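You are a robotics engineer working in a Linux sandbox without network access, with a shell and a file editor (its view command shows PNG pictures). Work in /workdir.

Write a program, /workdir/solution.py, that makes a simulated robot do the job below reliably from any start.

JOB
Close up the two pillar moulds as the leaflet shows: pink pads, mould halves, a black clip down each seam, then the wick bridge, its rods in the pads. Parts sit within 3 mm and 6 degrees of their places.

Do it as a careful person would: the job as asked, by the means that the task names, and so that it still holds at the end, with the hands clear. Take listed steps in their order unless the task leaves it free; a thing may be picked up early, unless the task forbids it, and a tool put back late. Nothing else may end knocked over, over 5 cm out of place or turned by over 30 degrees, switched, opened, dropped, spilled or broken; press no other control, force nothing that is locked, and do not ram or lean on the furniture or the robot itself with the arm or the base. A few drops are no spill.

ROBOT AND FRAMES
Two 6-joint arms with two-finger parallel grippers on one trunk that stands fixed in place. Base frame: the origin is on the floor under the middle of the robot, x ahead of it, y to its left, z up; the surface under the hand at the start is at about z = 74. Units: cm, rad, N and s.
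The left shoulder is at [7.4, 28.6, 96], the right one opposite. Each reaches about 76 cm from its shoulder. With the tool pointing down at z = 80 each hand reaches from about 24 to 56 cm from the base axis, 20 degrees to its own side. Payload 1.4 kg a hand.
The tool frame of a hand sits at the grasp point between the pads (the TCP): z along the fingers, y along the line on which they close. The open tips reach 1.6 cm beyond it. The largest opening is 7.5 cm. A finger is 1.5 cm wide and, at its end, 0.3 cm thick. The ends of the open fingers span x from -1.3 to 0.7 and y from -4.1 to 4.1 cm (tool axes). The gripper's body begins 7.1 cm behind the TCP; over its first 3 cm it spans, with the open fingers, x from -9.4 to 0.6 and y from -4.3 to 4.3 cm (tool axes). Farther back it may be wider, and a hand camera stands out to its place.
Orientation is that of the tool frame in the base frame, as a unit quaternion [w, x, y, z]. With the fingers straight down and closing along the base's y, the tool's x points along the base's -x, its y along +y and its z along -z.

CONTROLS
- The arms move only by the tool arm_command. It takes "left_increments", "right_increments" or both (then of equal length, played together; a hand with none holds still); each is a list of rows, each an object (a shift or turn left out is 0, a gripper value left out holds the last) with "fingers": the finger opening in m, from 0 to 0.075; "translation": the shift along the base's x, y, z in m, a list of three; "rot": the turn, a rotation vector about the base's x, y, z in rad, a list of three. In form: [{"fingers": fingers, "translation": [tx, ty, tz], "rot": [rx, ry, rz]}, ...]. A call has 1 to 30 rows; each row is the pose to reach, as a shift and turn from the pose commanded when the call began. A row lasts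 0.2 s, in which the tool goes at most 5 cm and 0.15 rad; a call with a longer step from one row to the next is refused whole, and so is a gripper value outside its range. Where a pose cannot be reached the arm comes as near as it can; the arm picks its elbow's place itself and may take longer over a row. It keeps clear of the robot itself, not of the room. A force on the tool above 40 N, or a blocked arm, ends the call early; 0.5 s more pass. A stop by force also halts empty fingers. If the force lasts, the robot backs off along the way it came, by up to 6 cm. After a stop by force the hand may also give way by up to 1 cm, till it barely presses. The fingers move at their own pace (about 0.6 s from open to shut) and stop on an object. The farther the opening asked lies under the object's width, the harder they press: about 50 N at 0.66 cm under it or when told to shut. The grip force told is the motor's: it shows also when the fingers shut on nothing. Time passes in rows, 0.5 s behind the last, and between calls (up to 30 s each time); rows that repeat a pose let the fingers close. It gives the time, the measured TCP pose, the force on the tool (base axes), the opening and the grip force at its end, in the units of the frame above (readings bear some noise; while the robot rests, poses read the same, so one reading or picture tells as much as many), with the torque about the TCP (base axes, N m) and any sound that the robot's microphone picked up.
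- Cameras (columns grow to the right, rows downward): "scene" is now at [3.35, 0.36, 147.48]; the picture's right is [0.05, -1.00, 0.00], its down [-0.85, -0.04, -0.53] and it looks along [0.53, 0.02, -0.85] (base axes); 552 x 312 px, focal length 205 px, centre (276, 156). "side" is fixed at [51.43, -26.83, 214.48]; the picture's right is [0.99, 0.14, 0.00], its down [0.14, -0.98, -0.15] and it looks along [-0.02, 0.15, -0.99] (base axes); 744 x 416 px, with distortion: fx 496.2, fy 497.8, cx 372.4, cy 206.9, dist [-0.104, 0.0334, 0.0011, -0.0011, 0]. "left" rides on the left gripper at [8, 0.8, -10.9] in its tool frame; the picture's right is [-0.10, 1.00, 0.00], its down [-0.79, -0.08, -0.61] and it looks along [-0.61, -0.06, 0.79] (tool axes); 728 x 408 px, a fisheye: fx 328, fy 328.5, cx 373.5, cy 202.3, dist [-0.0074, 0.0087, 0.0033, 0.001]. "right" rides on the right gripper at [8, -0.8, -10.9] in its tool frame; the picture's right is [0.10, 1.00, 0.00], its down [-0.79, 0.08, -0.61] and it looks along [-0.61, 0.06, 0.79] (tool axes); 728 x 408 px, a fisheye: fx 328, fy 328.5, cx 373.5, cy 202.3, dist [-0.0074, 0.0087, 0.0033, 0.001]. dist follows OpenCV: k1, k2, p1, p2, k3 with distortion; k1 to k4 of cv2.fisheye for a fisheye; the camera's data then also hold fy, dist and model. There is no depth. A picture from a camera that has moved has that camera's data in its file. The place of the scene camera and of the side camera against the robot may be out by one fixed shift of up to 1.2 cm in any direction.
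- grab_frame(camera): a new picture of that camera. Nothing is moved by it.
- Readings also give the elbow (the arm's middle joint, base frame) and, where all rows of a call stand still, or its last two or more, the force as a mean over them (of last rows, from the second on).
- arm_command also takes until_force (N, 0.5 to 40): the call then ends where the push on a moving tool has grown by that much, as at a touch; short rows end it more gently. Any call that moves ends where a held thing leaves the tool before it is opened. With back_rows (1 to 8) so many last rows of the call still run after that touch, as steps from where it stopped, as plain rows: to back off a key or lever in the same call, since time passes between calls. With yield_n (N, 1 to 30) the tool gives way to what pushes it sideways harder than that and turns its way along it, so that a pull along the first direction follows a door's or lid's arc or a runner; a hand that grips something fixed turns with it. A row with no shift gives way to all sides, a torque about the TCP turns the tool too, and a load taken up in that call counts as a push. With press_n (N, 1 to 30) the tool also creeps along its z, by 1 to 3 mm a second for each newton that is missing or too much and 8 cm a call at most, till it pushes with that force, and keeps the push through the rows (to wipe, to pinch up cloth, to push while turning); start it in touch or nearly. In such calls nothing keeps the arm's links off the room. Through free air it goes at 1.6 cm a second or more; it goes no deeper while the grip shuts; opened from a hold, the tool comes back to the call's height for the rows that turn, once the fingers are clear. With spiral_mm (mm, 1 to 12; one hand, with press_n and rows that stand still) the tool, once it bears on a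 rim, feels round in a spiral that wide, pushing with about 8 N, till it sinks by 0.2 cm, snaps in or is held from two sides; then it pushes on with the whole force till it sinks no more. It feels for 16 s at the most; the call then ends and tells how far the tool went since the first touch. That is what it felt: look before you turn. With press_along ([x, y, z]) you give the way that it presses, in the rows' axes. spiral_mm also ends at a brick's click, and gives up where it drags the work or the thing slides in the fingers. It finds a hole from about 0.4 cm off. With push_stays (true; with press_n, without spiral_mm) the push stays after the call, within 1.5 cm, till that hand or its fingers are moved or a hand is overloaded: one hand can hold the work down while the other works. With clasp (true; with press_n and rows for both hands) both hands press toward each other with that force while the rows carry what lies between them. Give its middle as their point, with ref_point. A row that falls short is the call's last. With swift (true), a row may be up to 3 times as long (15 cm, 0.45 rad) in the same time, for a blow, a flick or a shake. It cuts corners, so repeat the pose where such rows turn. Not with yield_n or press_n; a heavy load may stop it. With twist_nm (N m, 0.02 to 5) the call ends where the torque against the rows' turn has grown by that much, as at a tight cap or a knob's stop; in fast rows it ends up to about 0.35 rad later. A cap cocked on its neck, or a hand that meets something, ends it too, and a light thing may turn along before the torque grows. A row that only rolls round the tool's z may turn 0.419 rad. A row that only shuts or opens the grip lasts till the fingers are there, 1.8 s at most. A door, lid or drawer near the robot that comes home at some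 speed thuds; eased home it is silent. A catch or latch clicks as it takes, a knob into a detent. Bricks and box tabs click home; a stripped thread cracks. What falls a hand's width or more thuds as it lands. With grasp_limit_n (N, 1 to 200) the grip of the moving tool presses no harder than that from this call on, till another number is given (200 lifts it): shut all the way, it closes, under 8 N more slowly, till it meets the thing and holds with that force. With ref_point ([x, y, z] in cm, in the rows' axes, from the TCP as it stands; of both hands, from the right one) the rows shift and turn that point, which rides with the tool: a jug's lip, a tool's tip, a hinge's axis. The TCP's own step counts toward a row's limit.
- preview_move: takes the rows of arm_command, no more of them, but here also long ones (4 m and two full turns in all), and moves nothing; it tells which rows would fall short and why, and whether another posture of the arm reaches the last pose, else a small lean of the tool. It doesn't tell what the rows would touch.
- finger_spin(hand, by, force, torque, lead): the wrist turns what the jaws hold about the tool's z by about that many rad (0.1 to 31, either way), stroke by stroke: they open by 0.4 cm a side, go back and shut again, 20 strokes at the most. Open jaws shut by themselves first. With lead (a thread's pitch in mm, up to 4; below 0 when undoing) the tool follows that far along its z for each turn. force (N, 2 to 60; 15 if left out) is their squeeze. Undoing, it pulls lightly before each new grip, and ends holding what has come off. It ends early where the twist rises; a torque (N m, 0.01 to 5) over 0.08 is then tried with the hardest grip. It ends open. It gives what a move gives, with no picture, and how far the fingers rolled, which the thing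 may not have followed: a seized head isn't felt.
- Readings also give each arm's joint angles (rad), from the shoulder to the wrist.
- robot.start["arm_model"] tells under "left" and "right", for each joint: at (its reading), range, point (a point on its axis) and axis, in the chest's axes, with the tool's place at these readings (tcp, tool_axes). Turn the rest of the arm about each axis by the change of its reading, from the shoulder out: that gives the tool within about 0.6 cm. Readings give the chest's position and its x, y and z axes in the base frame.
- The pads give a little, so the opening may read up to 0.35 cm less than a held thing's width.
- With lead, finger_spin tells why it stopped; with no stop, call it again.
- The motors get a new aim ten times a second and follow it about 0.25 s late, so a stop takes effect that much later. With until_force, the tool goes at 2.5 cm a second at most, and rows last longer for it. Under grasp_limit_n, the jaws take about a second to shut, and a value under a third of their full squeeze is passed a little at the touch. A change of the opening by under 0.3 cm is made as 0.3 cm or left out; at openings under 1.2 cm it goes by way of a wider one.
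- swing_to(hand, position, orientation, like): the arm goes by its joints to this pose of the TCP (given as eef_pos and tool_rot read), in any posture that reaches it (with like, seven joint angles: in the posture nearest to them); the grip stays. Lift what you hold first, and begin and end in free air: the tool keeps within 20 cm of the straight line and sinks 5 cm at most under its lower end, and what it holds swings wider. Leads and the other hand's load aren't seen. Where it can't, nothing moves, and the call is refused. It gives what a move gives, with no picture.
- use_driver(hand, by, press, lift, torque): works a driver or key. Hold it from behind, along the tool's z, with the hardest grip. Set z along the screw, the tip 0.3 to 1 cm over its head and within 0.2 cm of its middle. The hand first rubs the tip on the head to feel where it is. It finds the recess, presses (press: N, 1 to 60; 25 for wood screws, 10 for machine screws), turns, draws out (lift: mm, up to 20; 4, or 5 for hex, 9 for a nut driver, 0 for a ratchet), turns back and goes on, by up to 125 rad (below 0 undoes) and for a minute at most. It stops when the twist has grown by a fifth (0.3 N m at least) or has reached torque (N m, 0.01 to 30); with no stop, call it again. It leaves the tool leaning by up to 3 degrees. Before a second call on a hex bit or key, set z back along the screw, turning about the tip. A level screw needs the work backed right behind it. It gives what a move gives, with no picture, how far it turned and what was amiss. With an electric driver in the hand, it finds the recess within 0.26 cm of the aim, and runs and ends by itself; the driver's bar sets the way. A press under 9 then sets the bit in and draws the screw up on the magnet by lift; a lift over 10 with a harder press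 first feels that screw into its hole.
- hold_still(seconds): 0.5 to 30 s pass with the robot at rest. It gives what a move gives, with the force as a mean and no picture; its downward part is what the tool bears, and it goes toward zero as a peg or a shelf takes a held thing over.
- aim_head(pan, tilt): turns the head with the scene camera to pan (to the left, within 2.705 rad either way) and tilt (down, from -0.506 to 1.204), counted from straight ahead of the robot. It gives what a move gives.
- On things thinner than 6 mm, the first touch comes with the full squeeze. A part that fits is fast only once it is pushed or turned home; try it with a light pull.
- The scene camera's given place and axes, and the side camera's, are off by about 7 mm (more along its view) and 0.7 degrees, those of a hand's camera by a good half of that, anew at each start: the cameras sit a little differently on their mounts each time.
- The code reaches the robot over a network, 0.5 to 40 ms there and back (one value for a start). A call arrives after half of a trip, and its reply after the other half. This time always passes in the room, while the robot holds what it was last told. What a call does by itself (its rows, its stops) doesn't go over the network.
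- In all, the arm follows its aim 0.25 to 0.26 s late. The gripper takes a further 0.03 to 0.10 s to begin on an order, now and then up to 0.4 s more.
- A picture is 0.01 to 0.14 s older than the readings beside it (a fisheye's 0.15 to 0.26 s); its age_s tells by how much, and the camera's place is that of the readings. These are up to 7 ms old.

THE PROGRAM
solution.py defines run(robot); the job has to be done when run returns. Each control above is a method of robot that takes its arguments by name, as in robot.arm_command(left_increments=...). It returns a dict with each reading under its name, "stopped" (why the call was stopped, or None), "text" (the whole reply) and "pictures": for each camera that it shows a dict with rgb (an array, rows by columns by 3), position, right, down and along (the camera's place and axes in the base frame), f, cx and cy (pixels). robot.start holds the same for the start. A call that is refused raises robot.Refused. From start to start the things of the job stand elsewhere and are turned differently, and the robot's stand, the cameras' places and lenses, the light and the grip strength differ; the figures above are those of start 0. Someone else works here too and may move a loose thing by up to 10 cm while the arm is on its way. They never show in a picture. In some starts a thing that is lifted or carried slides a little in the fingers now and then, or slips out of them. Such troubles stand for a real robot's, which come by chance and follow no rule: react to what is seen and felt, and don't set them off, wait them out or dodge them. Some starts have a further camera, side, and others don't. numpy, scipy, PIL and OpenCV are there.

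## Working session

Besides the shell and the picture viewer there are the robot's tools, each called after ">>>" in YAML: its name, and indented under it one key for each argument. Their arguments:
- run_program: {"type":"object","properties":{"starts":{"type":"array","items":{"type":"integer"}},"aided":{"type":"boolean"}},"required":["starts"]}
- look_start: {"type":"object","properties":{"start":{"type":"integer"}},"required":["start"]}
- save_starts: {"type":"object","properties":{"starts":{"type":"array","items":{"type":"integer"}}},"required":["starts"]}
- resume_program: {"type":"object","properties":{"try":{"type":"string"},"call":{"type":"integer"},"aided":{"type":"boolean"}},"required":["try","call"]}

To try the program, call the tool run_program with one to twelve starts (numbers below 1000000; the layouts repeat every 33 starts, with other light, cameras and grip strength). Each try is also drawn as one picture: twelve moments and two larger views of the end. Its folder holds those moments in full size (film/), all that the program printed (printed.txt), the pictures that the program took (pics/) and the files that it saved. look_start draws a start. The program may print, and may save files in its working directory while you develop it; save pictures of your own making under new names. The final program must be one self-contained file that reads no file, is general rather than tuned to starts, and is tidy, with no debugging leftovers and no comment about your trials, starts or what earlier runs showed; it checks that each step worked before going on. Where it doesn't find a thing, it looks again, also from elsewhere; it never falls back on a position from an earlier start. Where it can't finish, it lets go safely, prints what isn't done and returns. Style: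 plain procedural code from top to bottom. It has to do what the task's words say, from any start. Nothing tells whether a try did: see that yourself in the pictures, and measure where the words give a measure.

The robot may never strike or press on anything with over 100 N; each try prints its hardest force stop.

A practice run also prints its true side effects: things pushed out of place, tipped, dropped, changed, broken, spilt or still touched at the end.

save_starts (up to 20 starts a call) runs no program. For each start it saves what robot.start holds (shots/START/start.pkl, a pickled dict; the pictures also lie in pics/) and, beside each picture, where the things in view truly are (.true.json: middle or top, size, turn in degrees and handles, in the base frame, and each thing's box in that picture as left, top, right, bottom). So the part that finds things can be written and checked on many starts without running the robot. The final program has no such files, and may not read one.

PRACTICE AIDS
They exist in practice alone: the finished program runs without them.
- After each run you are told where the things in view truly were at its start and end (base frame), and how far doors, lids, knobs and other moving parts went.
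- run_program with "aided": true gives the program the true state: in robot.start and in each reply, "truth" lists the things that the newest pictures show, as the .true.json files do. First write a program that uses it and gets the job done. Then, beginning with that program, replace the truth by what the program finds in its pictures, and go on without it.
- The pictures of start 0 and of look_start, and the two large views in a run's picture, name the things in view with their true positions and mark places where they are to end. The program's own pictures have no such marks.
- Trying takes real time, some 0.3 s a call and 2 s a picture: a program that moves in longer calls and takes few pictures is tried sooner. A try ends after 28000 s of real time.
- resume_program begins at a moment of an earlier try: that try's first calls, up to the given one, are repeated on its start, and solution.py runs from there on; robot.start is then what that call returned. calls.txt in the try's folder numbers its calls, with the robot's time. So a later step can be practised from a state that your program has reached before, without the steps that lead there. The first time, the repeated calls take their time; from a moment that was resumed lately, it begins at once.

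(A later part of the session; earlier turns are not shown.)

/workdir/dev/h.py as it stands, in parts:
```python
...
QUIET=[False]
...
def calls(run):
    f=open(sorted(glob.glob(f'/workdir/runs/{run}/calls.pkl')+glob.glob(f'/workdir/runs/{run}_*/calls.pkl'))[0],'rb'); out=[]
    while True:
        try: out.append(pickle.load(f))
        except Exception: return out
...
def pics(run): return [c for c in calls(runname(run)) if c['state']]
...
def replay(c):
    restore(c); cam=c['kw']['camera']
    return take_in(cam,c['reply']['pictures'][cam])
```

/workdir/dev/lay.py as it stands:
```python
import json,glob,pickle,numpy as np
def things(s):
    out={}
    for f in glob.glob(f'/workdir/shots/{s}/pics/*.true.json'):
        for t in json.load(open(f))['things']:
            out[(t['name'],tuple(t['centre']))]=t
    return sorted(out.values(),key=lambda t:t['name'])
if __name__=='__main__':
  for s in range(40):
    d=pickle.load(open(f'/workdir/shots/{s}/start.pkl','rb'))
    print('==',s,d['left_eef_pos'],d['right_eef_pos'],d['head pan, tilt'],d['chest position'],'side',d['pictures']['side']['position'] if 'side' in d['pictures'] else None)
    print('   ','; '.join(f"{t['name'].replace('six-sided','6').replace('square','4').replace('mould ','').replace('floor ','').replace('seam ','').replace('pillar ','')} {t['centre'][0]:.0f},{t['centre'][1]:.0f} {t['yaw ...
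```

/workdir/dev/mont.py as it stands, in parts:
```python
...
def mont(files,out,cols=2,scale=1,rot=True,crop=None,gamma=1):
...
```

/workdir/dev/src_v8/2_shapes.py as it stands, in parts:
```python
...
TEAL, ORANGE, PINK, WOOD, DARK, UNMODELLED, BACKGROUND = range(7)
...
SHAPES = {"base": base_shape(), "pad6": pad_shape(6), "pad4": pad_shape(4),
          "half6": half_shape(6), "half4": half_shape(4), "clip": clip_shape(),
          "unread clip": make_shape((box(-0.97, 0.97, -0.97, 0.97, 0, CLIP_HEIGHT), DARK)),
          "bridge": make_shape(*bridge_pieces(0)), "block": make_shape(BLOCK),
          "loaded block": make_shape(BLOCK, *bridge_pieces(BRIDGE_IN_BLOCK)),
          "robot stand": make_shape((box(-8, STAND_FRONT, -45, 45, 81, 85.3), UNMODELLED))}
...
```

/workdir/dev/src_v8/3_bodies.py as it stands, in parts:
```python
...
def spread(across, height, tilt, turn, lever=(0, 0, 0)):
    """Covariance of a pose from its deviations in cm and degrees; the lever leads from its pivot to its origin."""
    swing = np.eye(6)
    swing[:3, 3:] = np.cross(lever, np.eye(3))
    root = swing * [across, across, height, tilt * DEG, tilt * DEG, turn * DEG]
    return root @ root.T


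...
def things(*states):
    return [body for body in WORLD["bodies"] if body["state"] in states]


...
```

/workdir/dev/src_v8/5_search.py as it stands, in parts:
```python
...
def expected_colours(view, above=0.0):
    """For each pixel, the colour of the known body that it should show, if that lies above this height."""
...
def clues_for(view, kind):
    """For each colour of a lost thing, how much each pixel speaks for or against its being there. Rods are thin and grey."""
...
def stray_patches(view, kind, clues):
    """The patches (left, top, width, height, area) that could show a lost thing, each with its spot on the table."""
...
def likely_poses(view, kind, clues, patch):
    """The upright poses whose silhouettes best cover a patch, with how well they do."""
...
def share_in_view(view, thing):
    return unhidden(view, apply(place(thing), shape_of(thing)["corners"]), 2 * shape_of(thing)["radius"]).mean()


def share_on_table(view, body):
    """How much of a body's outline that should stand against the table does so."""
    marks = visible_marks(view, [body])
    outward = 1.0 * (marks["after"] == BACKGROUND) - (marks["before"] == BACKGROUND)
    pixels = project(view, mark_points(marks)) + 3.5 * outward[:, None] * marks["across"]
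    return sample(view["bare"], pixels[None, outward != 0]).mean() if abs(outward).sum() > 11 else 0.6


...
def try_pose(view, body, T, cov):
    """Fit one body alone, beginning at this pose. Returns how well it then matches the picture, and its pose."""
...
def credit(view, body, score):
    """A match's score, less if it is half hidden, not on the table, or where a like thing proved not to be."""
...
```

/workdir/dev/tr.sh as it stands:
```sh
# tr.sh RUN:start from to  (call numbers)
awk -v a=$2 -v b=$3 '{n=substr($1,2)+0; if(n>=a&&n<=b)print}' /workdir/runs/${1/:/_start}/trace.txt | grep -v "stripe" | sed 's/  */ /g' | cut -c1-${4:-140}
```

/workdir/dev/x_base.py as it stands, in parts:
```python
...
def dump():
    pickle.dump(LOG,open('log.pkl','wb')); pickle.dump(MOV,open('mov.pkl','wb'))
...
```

```bash
cd /workdir/dev; cat src/2_shapes.py src/3_bodies.py
```

```text
# ---------------------------------------------------------------- shapes of the parts

TEAL, ORANGE, PINK, WOOD, DARK, UNMODELLED, BACKGROUND = range(7)
PLATE_TOP, LEDGE, RIM_TOP = 1.0, 1.6, 2.4
PAD_HEIGHT, HALF_HEIGHT, CLIP_HEIGHT, CLIP_CAP, ROD_LENGTH = 2.5, 9.0, 4.4, 0.4, 9.0
WALL, FLANGE_END, CLIP_OUT = 0.3, 4.7, 4.8
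SOCKET_X = {6: -6.8, 4: 6.8}     # the moulds go by their number of sides
APOTHEM = {6: 2.2, 4: 2.0}
MOULD_COLOUR = {6: TEAL, 4: ORANGE}
BLOCK_TOP, BRIDGE_IN_BLOCK = 4.0, 0.6
# Sections of a finger from its root to its tip: z, back x, front x, thickness.
FINGER = np.array([[-7.1, -7.0, 0.9, 2.35], [-5.28, -5.7, 0.88, 2.15], [-1.2, -2.6, 0.65, 0.72],
                   [0.0, -1.6, 0.72, 0.46], [1.6, -0.25, 0.69, 0.16]])


def half_ring(sides, apothem, gap=0.0):
    """Corners of the y > gap half of a regular polygon, from +x round to -x."""
    angles = np.arange(sides // 2 + 1) * 2 * np.pi / sides
    corners = apothem / np.cos(np.pi / sides) * np.c_[np.cos(angles), np.sin(angles)]
    corners[0] += (corners[1] - corners[0]) * gap / corners[1, 1]
    corners[-1] = corners[0] * [-1, 1]
    return corners


def swept(rails, ends=True):
    """Quads between neighbouring rails, each rail being a flat line and its height."""
    grid = np.array([np.c_[line, np.full(len(line), z)] for line, z in rails])
    quads = [[a[i], a[i + 1], b[i + 1], b[i]]
             for a, b in zip(grid, np.roll(grid, -1, 0)) for i in range(grid.shape[1] - 1)]
    return np.array(quads + ([grid[:, 0], grid[::-1, -1]] if ends else []))


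def wall(outer, inner, bottom, top, ends=True):
    return swept([(outer, bottom), (outer, top), (inner, top), (inner, bottom)], ends)


def box(x0, x1, y0, y1, z0, z1):
    return wall([[x1, y0], [x1, y1]], [[x0, y0], [x0, y1]], z0, z1)


def with_twin(quads):
    return np.r_[quads, quads * [-1, -1, 1]]


def face_normals(quads):
    return unit(np.cross(quads[:, 2] - quads[:, 0], quads[:, 3] - quads[:, 1]))


def edge_marks(quads, colours):
    """Points along the sharp edges of a shape, with the direction and number of each one's edge."""
    normals, edges, marks = face_normals(quads), {}, [np.zeros((0, 7))]
    for face in np.flatnonzero(colours != UNMODELLED):
        corners = [tuple(corner) for corner in np.round(quads[face], 3)]
        for ends in zip(corners, corners[1:] + corners[:1]):
            edges.setdefault(tuple(sorted(ends)), []).append(face)
    for number, (ends, faces) in enumerate(edges.items()):
        start, end = np.array(ends)
        length = np.linalg.norm(end - start)
        if length > 0.35 and (len(faces) == 1 or normals[faces[0]] @ normals[faces[1]] < 0.9):
            count, along = max(1, int((length - 0.2) / 0.25)), (end - start) / length
            offsets = 0.1 + (length - 0.2) * (np.arange(count) + 0.5) / count
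            marks.append(np.c_[start + offsets[:, None] * along, np.tile(np.r_[along, number], (count, 1))])
    return np.concatenate(marks)


def surface_points(quads, spacing):
    """Points spread over the faces of a shape, for keeping clear of it."""
    points = []
    for a, b, c, d in quads:
        u = np.linspace(0, 1, 2 + int(np.linalg.norm(b - a) / spacing))[:, None, None]
        v = np.linspace(0, 1, 2 + int(np.linalg.norm(d - a) / spacing))[None, :, None]
        points.append(((a + (b - a) * u) * (1 - v) + (d + (c - d) * u) * v).reshape(-1, 3))
    points = np.concatenate(points)
    return points[np.unique(np.round(points / 0.25), axis=0, return_index=True)[1]]


def make_shape(*pieces):
    """A shape from pairs of quads and their colour."""
    quads = np.concatenate([piece for piece, _ in pieces])
    colours = np.concatenate([np.full(len(piece), colour) for piece, colour in pieces])
    corners = np.unique(np.round(quads.reshape(-1, 3), 3), axis=0)
    low, high, bulk = corners.min(0), corners.max(0), quads[colours != UNMODELLED].reshape(-1, 3)
    return {"quads": quads, "colours": colours, "normals": face_normals(quads), "corners": corners, "bulk": bulk,
            "marks": edge_marks(quads, colours), "middle": (low + high) / 2, "half size": (high - low) / 2,
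            "radius": np.linalg.norm(corners - (low + high) / 2, axis=1).max()}


def base_shape():
    pieces = [(box(-13.5, 13.5, -5.5, 5.5, 0, PLATE_TOP), DARK)]
    for sides, inner in APOTHEM.items():
        ledge = wall(half_ring(sides, inner + 0.98), half_ring(sides, inner + 0.05), PLATE_TOP, LEDGE, False)
        rim = wall(half_ring(sides, inner + 0.97, 0.41), half_ring(sides, inner + 0.4, 0.41), LEDGE, RIM_TOP)
        pieces += [(with_twin(ledge) + X * SOCKET_X[sides], DARK),
                   (with_twin(rim) + X * SOCKET_X[sides], MOULD_COLOUR[sides])]
    return make_shape(*pieces)


def pad_shape(sides):
    size = APOTHEM[sides] - 0.05
    section = [(size, 0), (size, PAD_HEIGHT - 0.2), (size - 0.15, PAD_HEIGHT), (0.63, PAD_HEIGHT), (0.02, 0)]
    return make_shape((with_twin(swept([(half_ring(sides, r), z) for r, z in section], False)), PINK))


def half_shape(sides):
    bead = np.array([[FLANGE_END, 0.48], [FLANGE_END - 0.39, 0.48], [FLANGE_END - 0.4, WALL - 0.02]])
    seam = bead * [1, 0]
    outer = np.r_[bead, half_ring(sides, APOTHEM[sides] + WALL - 0.02, WALL - 0.02), bead[::-1] * [-1, 1]]
    inner = np.r_[seam, half_ring(sides, APOTHEM[sides]), seam[::-1] * [-1, 1]]
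    return make_shape((wall(outer, inner, 0, HALF_HEIGHT), MOULD_COLOUR[sides]))


def clip_shape():
    """A channel that is open towards -x and closed at the top."""
    outer = [[-1, -0.94], [1, -0.94], [1, 0.94], [-1, 0.94]]
    inner = [[-1, -0.4], [0, -0.4], [0, 0.4], [-1, 0.4]]
    cap = box(-1, 0, -0.4, 0.4, CLIP_HEIGHT - CLIP_CAP, CLIP_HEIGHT)
    return make_shape((wall(outer, inner, 0, CLIP_HEIGHT), DARK), (cap, DARK))


def bridge_pieces(lift):
    bar = box(-12.4, 12.4, -0.79, 0.79, ROD_LENGTH, ROD_LENGTH + 1.3)
    rods = with_twin(box(6.65, 6.95, -0.15, 0.15, 0, ROD_LENGTH))
    return (bar + Z * lift, WOOD), (rods + Z * lift, UNMODELLED)


@functools.lru_cache(maxsize=None)
def gripper_shape(opening):
    rails = [([[back, 0], [front, 0], [front, thick], [back, thick], [back, 0]], z)
             for z, back, front, thick in FINGER]
    sides = swept(rails, False)[:-4] + Y * opening / 2
    root, blade = sides[:4], np.r_[sides[4:], sides[None, -4:, 3]]
    reach = opening / 2 + 2.6
    return make_shape((blade, DARK), (blade[:, ::-1] * [1, -1, 1], DARK),
                      (root, UNMODELLED), (root[:, ::-1] * [1, -1, 1], UNMODELLED),
                      (box(-9.4, 1.0, -reach, reach, -8.0, -6.6), UNMODELLED),
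                      (box(-9.4, 0.8, -4.7, 4.7, -20.0, -7.5), UNMODELLED))


BLOCK = (box(-8.8, 8.8, -2.8, 2.8, 0, BLOCK_TOP), WOOD)
SHAPES = {"base": base_shape(), "pad6": pad_shape(6), "pad4": pad_shape(4),
          "half6": half_shape(6), "half4": half_shape(4), "clip": clip_shape(),
          "unread clip": make_shape((box(-0.97, 0.97, -0.97, 0.97, 0, CLIP_HEIGHT), DARK)),
          "bridge": make_shape(*bridge_pieces(0)), "block": make_shape(BLOCK),
          "loaded block": make_shape(BLOCK, *bridge_pieces(BRIDGE_IN_BLOCK)),
          "robot stand": make_shape((box(-8, STAND_FRONT, -45, 45, 81, 85.3), UNMODELLED))}
CLOUDS = {kind: surface_points(shape["quads"], 3.0) + X if kind == "robot stand" else surface_points(shape["quads"], 0.9)
          for kind, shape in SHAPES.items()}
# The ways a thing can rest, upright first, each with the turn in degrees after which it looks the same.
STANCES = {kind: [(pose(turn=X * roll * DEG) @ pose(turn=Z * spin * DEG), period) for roll, spin, period in ways]
           for kinds, ways in {
               ("base",): [(0, 0, 360)],
               ("block", "loaded block"): [(0, 0, 180)],
               ("pad6",): [(0, 0, 60), (180, 0, 60), (90, 0, 360)],
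               ("pad4",): [(0, 0, 90), (180, 0, 90), (90, 45, 360)],
               ("half6",): [(0, 0, 360), (90, 0, 180), (-90, 0, 180)],
               ("half4",): [(0, 0, 360), (90, 0, 180), (-90, 30.3, 360)],
               ("clip", "unread clip"): [(0, 0, 90), (90, 0, 180)],
               ("bridge",): [(0, 0, 180), (86, 0, 360), (180, 0, 180)]}.items() for kind in kinds}
# ---------------------------------------------------------------- what is known of the world
# A body is a thing, a camera mount or a pair of fingers. Its pose "T" counts from its parent,
# or from its "reading" if it has none. WORLD["cov"] is the joint covariance of all these poses.

WORLD = {}


def spread(across, height, tilt, turn, lever=(0, 0, 0)):
    """Covariance of a pose from its deviations in cm and degrees; the lever leads from its pivot to its origin."""
    swing = np.eye(6)
    swing[:3, 3:] = np.cross(lever, np.eye(3))
    root = swing * [across, across, height, tilt * DEG, tilt * DEG, turn * DEG]
    return root @ root.T


def add_body(kind, T, cov, parent=None, **notes):
    body = {"kind": kind, "number": len(WORLD["bodies"]), "T": T, "parent": parent, "reading": np.eye(4),
            "state": "fixed", "seat": None, "seen": 0, "agrees": 0.0, "creases": 0.0, "strikes": 0,
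            "begun": False, "set aside": 0, "fell": False, "offered": False, "detour": False,
            "slot": np.zeros(6), "hints": [], **notes}
    WORLD["bodies"].append(body)
    WORLD["cov"] = block_diag(WORLD["cov"], cov)
    return body


def rows_of(bodies):
    return np.concatenate([6 * body["number"] + np.arange(6) for body in bodies])


def cov_of(bodies):
    return WORLD["cov"][np.ix_(rows_of(bodies), rows_of(bodies))]


def loosen(body, cov):
    """Allow for the body having moved a little."""
    WORLD["cov"][np.ix_(rows_of([body]), rows_of([body]))] += cov


def relocate(body, world_pose, cov, parent=None):
    """Forget where the body was and begin anew from this pose."""
    body["T"] = world_pose if parent is None else inverse(place(parent)) @ world_pose
    body["parent"] = parent
    WORLD["cov"][rows_of([body])] = 0
    WORLD["cov"][:, rows_of([body])] = 0
    loosen(body, cov)


def attach(thing, world_pose, play, parent, state):
    """Let a thing ride on a parent. In each picture it is then looked for anew, within this play."""
    relocate(thing, world_pose, play, parent)
    thing.update({"state": state, "rest": thing["T"], "first rest": thing["T"], "play": play})


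def in_block():
    return place(WORLD["block"]) @ pose(Z * BRIDGE_IN_BLOCK)


def store(bridge):
    attach(bridge, in_block(), spread(0.1, 0.03, 1.5, 1), WORLD["block"], "stored")


def set_loose(thing, world_pose, cov):
    relocate(thing, world_pose, cov)
    thing.update({"state": "loose", "seat": None, "detour": False})


def frame_of(body):
    return body["reading"] if body["parent"] is None else place(body["parent"])


def place(body):
    return frame_of(body) @ body["T"]


def rides_on(body, carrier):
    return body is carrier or (body["parent"] is not None and rides_on(body["parent"], carrier))


def shape_of(body):
    if body["kind"] == "fingers":
        return gripper_shape(round(body["opening"] * 25) / 25)
    return SHAPES.get(body["kind"])


def middle_of(body):
    return apply(place(body), shape_of(body)["middle"])


def solids():
    """The bodies that have a shape and a known place."""
    return [body for body in WORLD["bodies"]
            if shape_of(body) and not any(rides_on(body, lost) for lost in things("lost"))]


def things(*states):
    return [body for body in WORLD["bodies"] if body["state"] in states]


def upended(kind):
    """The turn that swaps the two ends of a part and leaves its open side as it is."""
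    return turned_about(np.eye(4), SHAPES[kind]["middle"], (X if kind == "clip" else Y) * np.pi)


def underside(kind, T):
    return apply(T, SHAPES[kind]["corners"])[:, 2].min()


def on_support(kind, T, level=TABLE):
    """T moved up or down till the thing rests on this level."""
    return raised(T, level - underside(kind, T))
```

```bash
cd /workdir/dev; sh tr.sh 018:11 0 60 | cut -c1-150 | head -90; ls /workdir/runs | grep "_start11$\|_start44$\|_start77$"; ls /workdir/runs/018_start11/pics | head -30
```

```text
[0 p-1 t0] JOB six-sided pad
[0 p-1 t0] DROPS [('pad6', 0.7), ('pad4', 0.9), ('bridge', 0.4)]
[4 p0 t8] search base 1.12 [38.2 -2.5 74. ]
[4 p0 t8] search block 0.9 [44.5 39.2 74. ]
[4 p0 t8] search pad4 1.19 [ 45. -23. 74.]
[4 p0 t8] search pad6 1.15 [25.1 20.4 74. ]
[4 p0 t8] search half6 1.16 [37.8 21.7 74. ]
[4 p0 t8] search half6 0.25 [0. 0. 0.]
[4 p0 t8] search half4 1.14 [ 47.1 -41.5 74. ]
[4 p0 t8] search half4 1.07 [ 26.1 -22.5 74. ]
[4 p0 t8] search unread clip 1.08 [ 27.5 -33.7 74. ]
[4 p0 t8] search unread clip 0.96 [ 33.3 -23.5 74. ]
[4 p0 t8] search unread clip 0.88 [ 53.8 -28.4 74. ]
[4 p0 t8] search unread clip 0.43 [20.8 0.5 74. ]
[6 p1 t13] search half6 0.25 [0. 0. 0.]
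[6 p1 t13] search unread clip 0.41 [19.9 -0.8 74. ]
[8 p2 t15] search half6 0.25 [0. 0. 0.]
[8 p2 t15] search unread clip 0.43 [20.4 -0.4 74. ]
[8 p2 t15] squared 21 [np.float64(0.87), np.float64(0.95), np.float64(0.87), np.float64(0.92)]
[8 p2 t15] plan pad6 loose left tilt 4 extra 0 cost 1.63 direct 1.63 pick 0.0 seat 1.6 None
[10 p3 t20] search half6 0.0 [0. 0. 0.]
[10 p3 t20] search unread clip 0.1 [14.7 15.5 74. ]
[10 p3 t20] reconsider pad6 14 70 0.86 70 0.94 0.94 0.0 3
[10 p3 t20] reconsider half6 18 143 0.97 143 0.98 0.91 0.0 0
[12 p4 t23] search half6 0.0 [0. 0. 0.]
[12 p4 t23] search unread clip 0.1 [15. 15.8 74. ]
[12 p4 t23] miss [ 0. -0. 2.6] [ 0. -1.9 1.1] [-0.1 -0. -1. ]
[14 p5 t26] search half6 0.0 [0. 0. 0.]
[14 p5 t26] search unread clip 0.12 [14.9 16.8 74. ]
[14 p5 t26] miss [ 0. -0. 0.] [ 0.3 -0.3 0.2] [-0.2 -0. -0.5]
[15 p5 t28] closed 4.25
[17 p6 t30] search half6 0.0 [0. 0. 0.]
[17 p6 t30] search unread clip 0.09 [14.9 15.6 74. ]
[17 p6 t30] JOB six-sided pad
[17 p6 t30] plan pad6 held left tilt 0 extra 0 cost 1.69 direct 1.69 pick 0.0 seat 1.6 None
[18 p6 t36] REPLY None heard: thud
[18 p6 t36] SETBACK FORCED drop of pad6 
[18 p6 t36] JOB six-sided pad
[18 p6 t36] SETBACK the part slipped out of the fingers 
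[18 p6 t36] JOB six-sided pad
[21 p7 t41] search half6 0.25 [0. 0. 0.]
[21 p7 t41] search unread clip 0.57 [ 18.7 -28.8 74. ]
[23 p8 t43] search half6 0.25 [0. 0. 0.]
[23 p8 t43] search unread clip 0.38 [19.5 -1.3 74. ]
[25 p9 t45] search half6 0.25 [0. 0. 0.]
[25 p9 t45] search unread clip 0.58 [ 18.7 -28.8 74. ]
[27 p10 t50] search half6 0.73 [22.3 -0.2 74. ]
[27 p10 t50] search unread clip 0.44 [18.5 -0.9 74. ]
[29 p11 t55] search half6 0.81 [22.3 -0.4 74. ]
[29 p11 t55] search unread clip 0.21 [37. 20.6 74. ]
[31 p12 t61] search unread clip 0.27 [64.7 -1.5 74. ]
[34 p13 t68] search unread clip 0.33 [33.4 20. 74. ]
[34 p13 t68] reconsider half4 17 59 0.81 59 0.81 0.51 0.0 0
[34 p13 t68] cover pad6 0.969 58 0.91 [21.8 11.4 75.3] [-0.02 0.02 -1. ]
[34 p13 t68] cover pad6 0.969 58 0.92 [21.8 11.4 75.3] [-0.01 0.01 -1. ]
[34 p13 t68] cover pad6 0.969 58 0.93 [21.8 11.4 75.3] [-0.03 0.01 -1. ]
[34 p13 t68] cover pad6 0.968 57 0.91 [21.8 11.4 75.3] [-0.04 -0.01 -1. ]
[34 p13 t68] cover pad6 0.968 58 0.93 [21.8 11.4 75.3] [-0.02 0.02 -1. ]
[34 p13 t68] cover pad6 0.968 58 0.91 [21.8 11.4 75.3] [-0.02 0. -1. ]
[34 p13 t68] cover pad6 0.968 58 0.92 [21.8 11.4 75.3] [-0.03 0. -1. ]
[34 p13 t68] cover pad6 0.968 58 0.93 [21.8 11.4 75.3] [-0.04 0.01 -1. ]
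[34 p13 t68] search unread clip 0.33 [33.4 20. 74. ]
[34 p13 t68] reconsider half4 17 59 0.81 59 0.81 0.51 0.0 0
[38 p14 t89] search unread clip 0.38 [17.1 -1.9 74. ]
[38 p14 t89] reconsider half6 16 158 0.64 158 0.65 0.59 0.0 0
[38 p14 t89] reconsider half6 18 172 0.94 172 0.95 0.86 0.0 0
[41 p15 t99] search unread clip 0.29 [ 69. -22. 74.]
[41 p15 t99] hole nan 1.074569582939148
[44 p16 t108] search unread clip 0.3 [69.1 -7.8 74. ]
[46 p17 t113] search unread clip 0.54 [ 18.5 -28.8 74. ]
[46 p17 t113] reconsider half6 16 98 0.75 98 0.77 0.67 0.0 0
[46 p17 t113] cover unread clip 0.366 26 0.12 [16.8 -1.7 75.3] [-0.09 1. 0.01]
[46 p17 t113] cover unread clip 0.366 27 0.14 [16.8 -1.6 75.4] [-0.08 1. 0.06]
[46 p17 t113] cover unread clip 0.366 26 0.12 [16.8 -1.6 75.3] [-0.07 1. 0.03]
[46 p17 t113] cover unread clip 0.366 26 0.12 [16.8 -1.6 75.3] [-0.08 1. 0.03]
[46 p17 t113] cover unread clip 0.366 26 0.12 [16.7 -1.6 75.3] [-0.05 1. 0.01]
[46 p17 t113] cover unread clip 0.366 26 0.12 [16.7 -1.6 75.3] [-0.07 1. 0.02]
[46 p17 t113] cover unread clip 0.366 24 0.14 [16.8 -1.6 75.4] [-0.1 0.99 0.06]
[46 p17 t113] cover unread clip 0.365 28 0.11 [16.9 -1.5 75.4] [-0.12 0.99 0.06]
[48 p18 t129] search unread clip 0.16 [ 17.1 -30.1 74. ]
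[52 p19 t138] search unread clip 0.26 [ 72.4 -22.6 74. ]
[56 p20 t148] search unread clip 0.47 [ 39.6 -61.8 74. ]
[59 p21 t155] search unread clip 0.37 [ 41.3 -61.7 74. ]
[59 p21 t155] cover unread clip 0.502 45 0.3 [ 17.4 -28.4 75.8] [-0.38 0.9 0.23]
[59 p21 t155] cover unread clip 0.502 45 0.27 [ 17.3 -28.3 75.8] [-0.39 0.89 0.23]
[59 p21 t155] cover unread clip 0.502 45 0.3 [ 17.3 -28.3 75.8] [-0.36 0.9 0.24]
[59 p21 t155] cover unread clip 0.502 45 0.3 [ 17.3 -28.4 75.8] [-0.38 0.9 0.22]
[59 p21 t155] cover unread clip 0.502 45 0.26 [ 17.4 -28.3 75.9] [-0.36 0.9 0.24]
[59 p21 t155] cover unread clip 0.501 46 0.28 [ 17.3 -28.4 75.8] [-0.36 0.91 0.2 ]
[59 p21 t155] cover unread clip 0.502 45 0.3 [ 17.3 -28.4 75.9] [-0.35 0.91 0.24]
007_start11
010_start11
011_start11
012_start11
016_start11
017_start11
018_start11
000_left.json
000_left.png
000_right.json
000_right.png
000_scene.json
000_scene.png
000_side.json
000_side.png
005_scene.json
005_scene.png
008_scene.json
008_scene.png
010_scene.json
010_scene.png
012_left.json
012_left.png
015_left.json
015_left.png
017_left.json
017_left.png
021_left.json
021_left.png
026_scene.json
026_scene.png
028_scene.json
028_scene.png
030_scene.json
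030_scene.png
032_left.json
032_left.png
```

```bash
cd /workdir/dev; for r in 010 011 012 016; do echo == $r; tail -3 /workdir/runs/${r}_start11/printed.txt; grep "search unread clip \(0.[6-9]\|1\)" /workdir/runs/${r}_start11/trace.txt | head -8; done; cat rp.py
```

```text
== 010
Setback: something has been moved
Both moulds are closed up.
[4 p0 t8] search unread clip 0.75 [ 27.4 -33.8  74. ]
[4 p0 t8] search unread clip 0.66 [23.8 75.8 74. ]
[4 p0 t8] search unread clip 0.66 [ 53.8 -28.3  74. ]
[4 p0 t8] search unread clip 0.65 [39.3 -8.1 74. ]
[6 p1 t15] search unread clip 0.72 [ 33.2 -23.6  74. ]
[56 p22 t90] search unread clip 0.83 [ 18.4 -28.9  74. ]
== 011
Not done: wick bridge
[4 p0 t8] search unread clip 0.69 [ 27.4 -33.8  74. ]
[4 p0 t8] search unread clip 0.63 [ 33.3 -23.5  74. ]
[4 p0 t8] search unread clip 0.6 [24.1 75.8 74. ]
[6 p1 t12] search unread clip 0.69 [ 53.5 -28.6  74. ]
[284 p114 t455] search unread clip 0.72 [23.9 75.9 74. ]
[329 p130 t555] search unread clip 1.03 [ 18.1 -29.3  74. ]
== 012
Both moulds are closed up.
[4 p0 t8] search unread clip 1.08 [ 53.9 -28.5  74. ]
[4 p0 t8] search unread clip 1.01 [ 27.4 -33.8  74. ]
[4 p0 t8] search unread clip 0.98 [ 33.3 -23.5  74. ]
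[120 p45 t209] search unread clip 0.9 [ 18.1 -28.8  74. ]
== 016
    return umr_maximum(a, axis, None, out, keepdims, initial, where)
ValueError: zero-size array to reduction operation maximum which has no identity

[4 p0 t8] search unread clip 1.07 [ 53.8 -28.5  74. ]
[4 p0 t8] search unread clip 1.03 [ 27.4 -33.8  74. ]
[4 p0 t8] search unread clip 0.97 [ 33.3 -23.5  74. ]
[8 p2 t16] search unread clip 0.66 [ 18.4 -28.5  74. ]
[21 p7 t41] search unread clip 0.65 [ 18.4 -28.6  74. ]
exec(open('/workdir/dev/h.py').read())
import argparse
a=argparse.ArgumentParser(); a.add_argument('run'); a.add_argument('i',type=int,nargs='+'); a.add_argument('-c',type=int,default=2); a.add_argument('-s',type=float,default=1.2); a.add_argument('--crop',type=int,nargs=4); a.add_argument('-r',action='store_true'); a.add_argument('-v',action='store_true'); a.add_argument('-g',type=float,default=0.7); a.add_argument('-z',action='store_true')
a=a.parse_args(); P=pics(a.run); ims=[]; QUIET[0]=not a.v
if a.z: a.crop=[215,130,495,408]
for i in a.i:
    view=replay(P[i]); im=draw(view,a.s,a.g)
    if a.v: print(i,' '.join(f"{b['kind']}{b['number']}:{b['seen']}/{b['agrees']:.2f}/{b['creases']:.2f}" for b in solids() if b['seen']))
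    if a.r:
        im=cv2.resize((255*(view['picture']['rgb'][:,:,::-1]/255.)**a.g).astype(np.uint8),None,fx=a.s,fy=a.s,interpolation=cv2.INTER_CUBIC)
        if P[i]['kw']['camera']!='scene': im=im[::-1,::-1]
    if a.crop: c=[int(v*a.s) for v in a.crop]; im=im[c[1]:c[3],c[0]:c[2]]
    im=im.copy(); cv2.putText(im,str(i),(4,16),0,0.55,(0,255,255),1,cv2.LINE_AA); ims.append(im)
mont(ims,'/workdir/v/a.png',a.c,1,False)
```

```bash
cd /workdir/dev; python - <<'E'
import cv2,numpy as np,glob
fs=sorted(glob.glob('/workdir/runs/018_start11/pics/0[0-5][0-9]_*.png'))
fs=[f for f in fs if '/000_' not in f]
print(len(fs)); 
def im(i,s=1):
    a=cv2.imread(fs[i]); a=(255*(a/255.)**0.7).astype(np.uint8)
    if 'scene' not in fs[i]: a=a[::-1,::-1]
    a=cv2.resize(a,(728,408)); cv2.putText(a,'p%d '%i+fs[i][-14:],(5,20),0,0.6,(0,255,255),1); return a
cv2.imwrite('/workdir/v/a.png',np.vstack([np.hstack([im(0),im(7)]),np.hstack([im(17),im(18)]),np.hstack([im(19),im(21)])]))
E
```

```text
18Traceback (most recent call last):
  File "<stdin>", line 9, in <module>
  File "<stdin>", line 6, in im
IndexError: list index out of range
```

View /workdir/v/a.png

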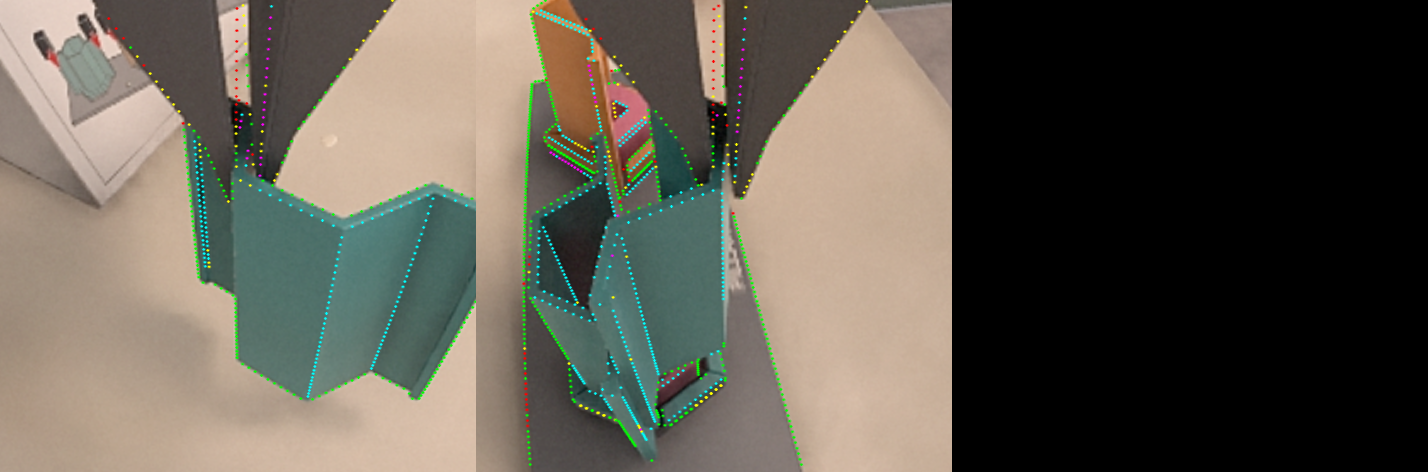

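```bash
cd /workdir/dev; cat > raw.py <<'E'
import cv2,numpy as np,glob,sys,os
fs=sorted(glob.glob('/workdir/runs/%s/pics/*.png'%sys.argv[1].replace(':','_start')),key=lambda f:int(os.path.basename(f).split('_')[0]))
fs=[f for f in fs if '/000_' not in f]
def im(i):
    a=cv2.imread(fs[i]); a=(255*(a/255.)**0.7).astype(np.uint8)
    if 'scene' not in fs[i]: a=a[::-1,::-1]
    a=cv2.resize(a,(728,408)); cv2.putText(a,'p%d '%i+os.path.basename(fs[i]),(5,20),0,0.6,(0,255,255),1); return a
I=[im(int(i)) for i in sys.argv[2:]]
if len(I)%2 and len(I)>1: I.append(I[0]*0)
cv2.imwrite('/workdir/v/a.png',np.vstack([np.hstack(I[i:i+2]) for i in range(0,len(I),2)]))
E
python raw.py 018:11 0 7 17 18 19 21
```

```text
(no output)
```

View /workdir/v/a.png

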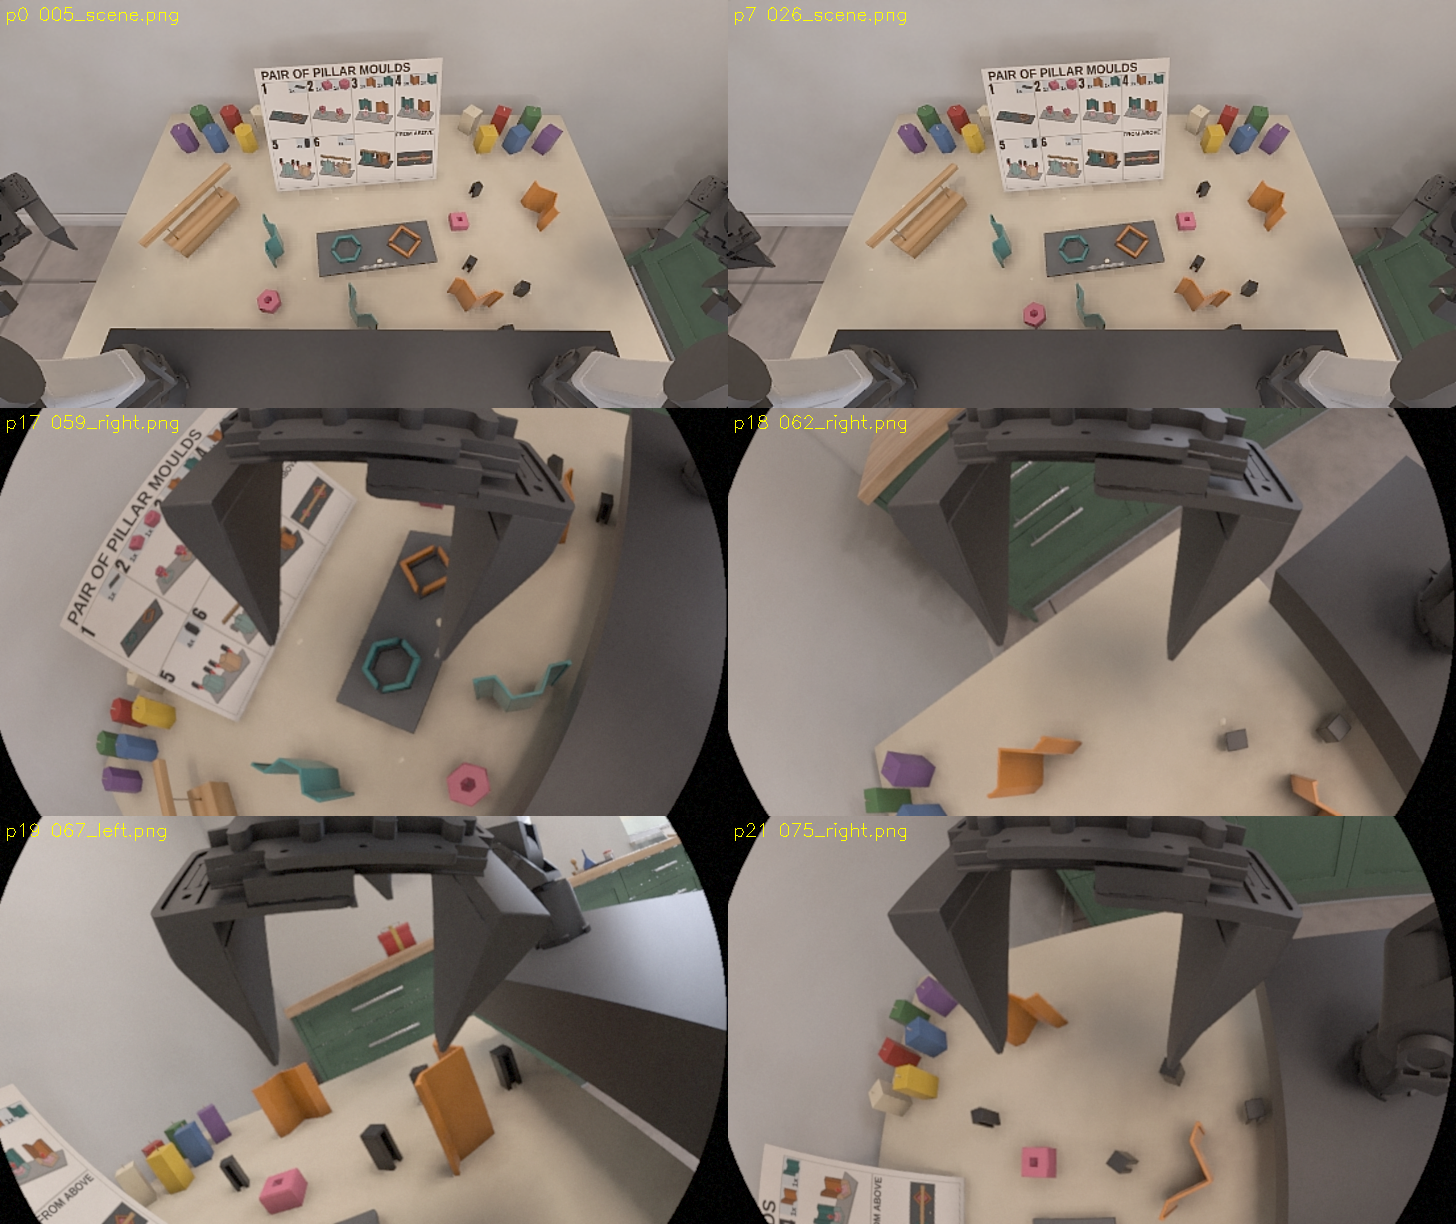

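```bash
cd /workdir/dev; cat src/4_vision.py | sed -n 1,140p; python - <<'E'
import pickle
for r in ('018_start11','018_start31'):
    f=open(f'/workdir/runs/{r}/calls.pkl','rb'); out=[]
    for i in range(720): out.append(pickle.load(f))
    f.close()
    with open(f'/workdir/runs/{r}/calls.pkl','wb') as g:
        for c in out: pickle.dump(c,g)
E
df -h /workdir | tail -1
```

```text
# ---------------------------------------------------------------- pictures

def soft(value, width):
    """A smooth step from 0 to 1 where the value passes 0."""
    return np.clip(0.5 + value * np.float32(0.2 / width), 0, 1)


def make_view(picture, eye):
    """A picture with, for each pixel, how well it fits each colour. The table top is the white card."""
    rgb = np.asarray(picture["rgb"], np.float32)
    logs = np.log(cv2.GaussianBlur(rgb, (0, 0), 0.7) + 4)
    some = logs[::4, ::4].reshape(-1, 3)
    some = some[(abs(some[:, 0] - some[:, 1] - 0.1) < 0.09) & (abs(some[:, 1] - some[:, 2] - 0.16) < 0.08)]
    if len(some) > 400:
        some = some[some[:, 1] > np.percentile(some[:, 1], 90) - 0.35]
        some = some[some[:, 1] - some[:, 2] > np.percentile(some[:, 1] - some[:, 2], 80) - 0.06]
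        eye["white"] = np.median(some, 0)
    red, green, blue = cv2.split(logs - eye["white"])
    a, b, light = red - green, green - blue, np.maximum(np.maximum(red, green), blue)
    grey = soft(-a - b - 0.08, 0.03)
    colours = [soft(-a - 0.2, 0.03) * soft(0.24 - abs(b + 0.13), 0.03),
               soft(a - 0.27, 0.03) * soft(b - 0.1, 0.05) * soft(b - a + 0.25, 0.03),
               soft(a - b - 0.45, 0.08) * soft(a + 0.8 * b, 0.03) * soft(-b - 0.1 * a, 0.02),
               soft(a + b - 0.24, 0.04) * soft(0.28 - a, 0.02) * soft(0.15 - abs(b - a - 0.09), 0.02),
               soft(-light - 0.38, 0.05) * soft(a + 0.2, 0.03) * soft(0.17 - a, 0.04)
               * np.maximum(soft(-light - 0.8, 0.08), grey),
               grey]
    linear = cv2.GaussianBlur((rgb / np.exp(eye["white"])) ** 2, (0, 0), 0.5)
    bare = np.uint8((abs(a) < 0.06) & (abs(b) < 0.045) & (light > -0.5))
    return {"picture": picture, "eye": eye, "colours": colours, "linear": linear, "bare": bare,
            "size": np.array(rgb.shape[1::-1])}


def camera_of(view):
    return place(view["eye"]) @ view["eye"]["mount"]


def lens(view, points):
    """Pixels of points given in the camera's axes."""
    picture = view["picture"]
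    if picture.get("model") == "fisheye":
        off_axis = np.hypot(points[..., 0], points[..., 1]) + 1e-9
        angle = np.arctan2(off_axis, points[..., 2])
        scale = angle * np.polyval(np.r_[picture["dist"][::-1], 1], angle ** 2) / off_axis
    else:
        scale = 1 / np.maximum(points[..., 2], 1e-3)
    focal = np.array([picture["f"], picture.get("fy", picture["f"])])
    return points[..., :2] * scale[..., None] * focal + [picture["cx"], picture["cy"]]


def project(view, points):
    return lens(view, apply(inverse(camera_of(view)), points))


def rays_of(view, pixels):
    """The rays through these pixels, in the camera's axes."""
    picture = view["picture"]
    flat = (np.asarray(pixels, float) - [picture["cx"], picture["cy"]]) / picture["f"]
    depth = np.ones(flat.shape[:-1] + (1,))
    if picture.get("model") == "fisheye":
        bent = np.linalg.norm(flat, axis=-1, keepdims=True) + 1e-9
        depth = bent / np.tan(bent / np.polyval(np.r_[picture["dist"][::-1], 1], bent ** 2))
    return unit(np.concatenate([flat, depth], -1))


def on_level(view, pixels, level):
    """Where the rays through these pixels meet a level; far away if they never do."""
    camera = camera_of(view)
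    rays = rays_of(view, pixels) @ camera[:3, :3].T
    return camera[:3, 3] + rays * (level - camera[2, 3]) / np.minimum(rays[..., 2:], -1e-3)


def in_picture(view, pixels, border=4):
    inside = ((pixels > border) & (pixels < view["size"] - 1 - border)).all(-1)
    if view["picture"].get("model") == "fisheye":
        inside &= np.linalg.norm(pixels - view["size"] / 2, axis=-1) < 0.47 * view["size"][0]
    return inside


def pixels_per_cm(view, point):
    return view["picture"]["f"] / np.linalg.norm(point - camera_of(view)[:3, 3], axis=-1)


def sample(image, pixels, how=cv2.INTER_LINEAR):
    return cv2.remap(image, pixels.astype(np.float32), None, how, borderMode=cv2.BORDER_REPLICATE)


def sample_colours(view, colours, pixels):
    """How well each row of pixels fits the colour given for that row."""
    fits = np.zeros(pixels.shape[:2], np.float32)
    for colour in set(colours):
        fits[colours == colour] = sample(view["colours"][colour], pixels[colours == colour])
    return fits


# ---------------------------------------------------------------- fitting the shapes to a picture

def cast(view, rays):
    """Depth, colour and normal of the first face that each ray from the camera meets."""
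    depth, colour, normal = np.full(len(rays), 1e4), np.full(len(rays), BACKGROUND), np.zeros((len(rays), 3))
    to_camera = inverse(camera_of(view))
    for body in solids():
        shape, T = shape_of(body), to_camera @ place(body)
        middle = apply(T, shape["middle"])
        gap = middle @ middle - shape["radius"] ** 2
        near = np.flatnonzero(rays @ middle > np.sqrt(gap)) if gap > 0 else np.arange(len(rays))
        if not len(near):
            continue
        quads, normals = apply(T, shape["quads"]), shape["normals"] @ T[:3, :3].T
        offsets = (normals * quads[:, 0]).sum(1)
        facing = np.flatnonzero(offsets < 0)
        if not len(facing):
            continue
        fences = np.cross(quads[facing], np.roll(quads[facing], -1, 1))
        inside = np.ones((len(near), len(facing)), bool)
        for side in range(4):
            inside &= rays[near] @ fences[:, side].T <= 0
        ray, face = np.nonzero(inside)
        ray, face = near[ray], facing[face]
        reach = offsets[face] / np.minimum((rays[ray] * normals[face]).sum(1), -1e-9)
        np.minimum.at(depth, ray, reach)
        first = reach <= depth[ray]
        colour[ray[first]], normal[ray[first]] = shape["colours"][face[first]], normals[face[first]]
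    return depth, colour, normal


def pick_rows(table, rows):
    return {name: column[rows] for name, column in table.items()}


def visible_marks(view, bodies):
    """The edge marks of these bodies that the picture should show, with the colours on either side."""
    to_camera, focal, parts = inverse(camera_of(view)), view["picture"]["f"], [np.zeros((0, 11))]
    for body in bodies:
        T, marks = to_camera @ place(body), shape_of(body)["marks"]
        marks = marks[::int(np.ceil(4.5 / pixels_per_cm(view, middle_of(body))))]
        parts.append(np.c_[marks[:, :3], apply(T, marks[:, :3]), marks[:, 3:6] @ T[:3, :3].T,
                           marks[:, 6] + 1000 * body["number"], np.full(len(marks), body["number"])])
    rows = np.concatenate(parts)
    rows = rows[in_picture(view, lens(view, rows[:, 3:6]))
/dev/vda        252G   28G   54G  34% /
```

```bash
cd /workdir/dev; export OMP_NUM_THREADS=1; cat > t_clue.py <<'E'
exec(open('/workdir/dev/h.py').read())
P=pics(sys.argv[1]); kind=sys.argv[2]; ims=[]; QUIET[0]=True
for i in map(int,sys.argv[3:]):
    view=replay(P[i]); cl=clues_for(view,kind); c=cl[SHAPES[kind]['colours'][0]]
    im=(255*(view['picture']['rgb'][:,:,::-1]/255.)**0.7).astype(np.uint8).copy()
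    ex=expected_colours(view)
    im[ex==UNMODELLED]=im[ex==UNMODELLED]*[1,0.5,0.5]
    im[c>0.1]=im[c>0.1]*[0.5,0.5,1]+[0,0,60]
    for p,spot in stray_patches(view,kind,cl):
        cv2.rectangle(im,tuple(map(int,p[:2])),tuple(map(int,p[:2]+p[2:4])),(0,255,0),1)
    body=[b for b in things('lost') if b['kind']==kind]
    if body:
        body=body[0]; last=body['T']; body['state']='loose'; 
        for p,spot in stray_patches(view,kind,cl):
            for cover,T in likely_poses(view,kind,cl,p):
                fit,_=try_pose(view,body,T,spread(0.5,0.03,0.1,6))
                print(i,spot.round(),'cover %.2f fit %.2f'%(cover,fit),body['seen'],'%.2f %.2f'%(body['agrees'],body['creases']),body['T'][:3,3],'backdrop %.2f inview %.2f credit %.2f'%(share_on_table(view,body),share_in_view(view,body),credit(view,body,0.65*fit+0.35*min(cover,1))[0]))
    ims.append(im[::-1,::-1].copy() if P[i]['kw']['camera']!='scene' else cv2.resize(im,(728,408)))
mont(ims,'/workdir/v/a.png',2,1,False)
E
python t_clue.py 018:11 "unread clip" 17 18 19 21
```

```text
17 [19.  3. 76.] cover 0.33 fit 0.32 22 0.31 0.32 [17.81 -1.58 74.  ] backdrop 0.00 inview 0.88 credit 0.21
17 [19.  3. 76.] cover 0.33 fit 0.14 19 0.13 0.18 [17.82 -1.48 74.  ] backdrop 0.00 inview 0.88 credit 0.13
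17 [21. -1. 76.] cover 1.39 fit 0.17 20 0.17 0.14 [17.8  -1.08 74.  ] backdrop 0.00 inview 0.88 credit 0.30
17 [36.  7. 76.] cover 0.38 fit 0.28 1 1.00 0.20 [35.47  7.27 74.  ] backdrop 0.60 inview 1.00 credit 0.00
17 [36.  7. 76.] cover 0.37 fit 0.29 3 0.51 0.20 [37.68  7.09 74.  ] backdrop 0.60 inview 1.00 credit 0.00
17 [ 17. -21.  76.] cover 0.51 fit 0.89 43 0.85 0.60 [ 18.54 -28.85  74.  ] backdrop 0.07 inview 0.88 credit 0.54
17 [ 17. -21.  76.] cover 0.51 fit 0.70 37 0.72 0.23 [ 18.71 -28.71  74.  ] backdrop 0.08 inview 0.88 credit 0.46
17 [37. -8. 76.] cover 0.27 fit 0.45 6 0.66 0.09 [36.46 -9.45 74.  ] backdrop 0.60 inview 0.62 credit 0.00
17 [37. -8. 76.] cover 0.25 fit 0.03 6 0.04 0.05 [35.78 -8.04 74.  ] backdrop 0.60 inview 0.62 credit 0.00
17 [ 40. -12.  76.] cover 0.30 fit 0.65 6 0.93 0.23 [ 37.26 -10.14  74.  ] backdrop 0.60 inview 0.88 credit 0.00
17 [ 40. -12.  76.] cover 0.29 fit 0.19 3 0.32 0.16 [ 38.75 -11.47  74.  ] backdrop 0.60 inview 1.00 credit 0.00
17 [ 40. -12.  76.] cover 0.29 fit 0.24 9 0.27 0.25 [ 39.38 -11.8   74.  ] backdrop 0.60 inview 1.00 credit 0.00
17 [63. -6. 76.] cover 0.26 fit 0.48 22 0.55 0.00 [64.82 -4.05 74.  ] backdrop 0.00 inview 0.38 credit 0.20
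17 [63. -6. 76.] cover 0.22 fit 0.58 22 0.58 0.49 [64.76 -3.88 74.  ] backdrop 0.00 inview 0.25 credit 0.19
17 [ 63. -13.  76.] cover 0.30 fit 0.32 44 0.30 0.25 [ 65.11 -15.1   74.  ] backdrop 0.00 inview 0.88 credit 0.20
17 [ 63. -13.  76.] cover 0.30 fit 0.32 42 0.29 0.33 [ 65.41 -15.16  74.  ] backdrop 0.00 inview 0.75 credit 0.20
17 [ 67. -14.  76.] cover 0.37 fit 0.32 43 0.30 0.29 [ 65.1  -15.23  74.  ] backdrop 0.00 inview 0.75 credit 0.22
17 [ 16. -33.  76.] cover 1.80 fit 0.22 33 0.18 0.41 [ 16.54 -29.98  74.  ] backdrop 0.00 inview 0.75 credit 0.32
17 [ 16. -33.  76.] cover 1.80 fit 0.33 25 0.36 0.11 [ 15.89 -30.45  74.  ] backdrop 0.00 inview 0.50 credit 0.33
18 [ 16. -32.  76.] cover 0.40 fit 0.15 56 0.11 0.34 [ 17.06 -30.13  74.  ] backdrop 0.00 inview 1.00 credit 0.16
18 [ 16. -32.  76.] cover 0.40 fit 0.14 38 0.13 0.16 [ 17.22 -30.3   74.  ] backdrop 0.00 inview 1.00 credit 0.15
18 [ 49. -65.  76.] cover 0.66 fit 0.12 29 0.13 0.00 [ 49.05 -68.4   74.  ] backdrop 0.00 inview 0.38 credit 0.15
19 [ 69. -22.  76.] cover 0.30 fit 0.47 24 0.52 0.06 [ 72.05 -22.44  74.01] backdrop 0.00 inview 0.50 credit 0.24
19 [ 78. -24.  76.] cover 0.22 fit 0.58 23 0.62 0.17 [ 72.35 -22.6   74.  ] backdrop 0.00 inview 0.50 credit 0.26
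19 [ 78. -24.  76.] cover 0.18 fit 0.39 34 0.42 0.01 [ 72.33 -23.09  74.  ] backdrop 0.00 inview 0.50 credit 0.18
21 [ 18. -26.  76.] cover 0.44 fit 0.28 15 0.29 0.27 [ 17.52 -28.34  74.  ] backdrop 0.00 inview 1.00 credit 0.22
21 [ 18. -26.  76.] cover 0.43 fit 0.40 18 0.39 0.40 [ 18.01 -29.23  74.  ] backdrop 0.06 inview 1.00 credit 0.29
21 [ 63. -14.  76.] cover 0.53 fit 0.28 56 0.26 0.25 [ 65.03 -12.36  74.  ] backdrop 0.00 inview 1.00 credit 0.24
21 [ 67. -13.  76.] cover 0.53 fit 0.36 41 0.35 0.22 [ 64.93 -12.29  74.  ] backdrop 0.00 inview 0.88 credit 0.27
21 [ 17. -39.  76.] cover 0.17 fit 0.09 26 0.08 0.10 [ 15.75 -37.99  74.  ] backdrop 0.00 inview 0.50 credit 0.07
21 [ 45. -62.  76.] cover 0.46 fit 0.46 49 0.43 0.32 [ 41.27 -61.72  74.  ] backdrop 0.16 inview 0.88 credit 0.37
```

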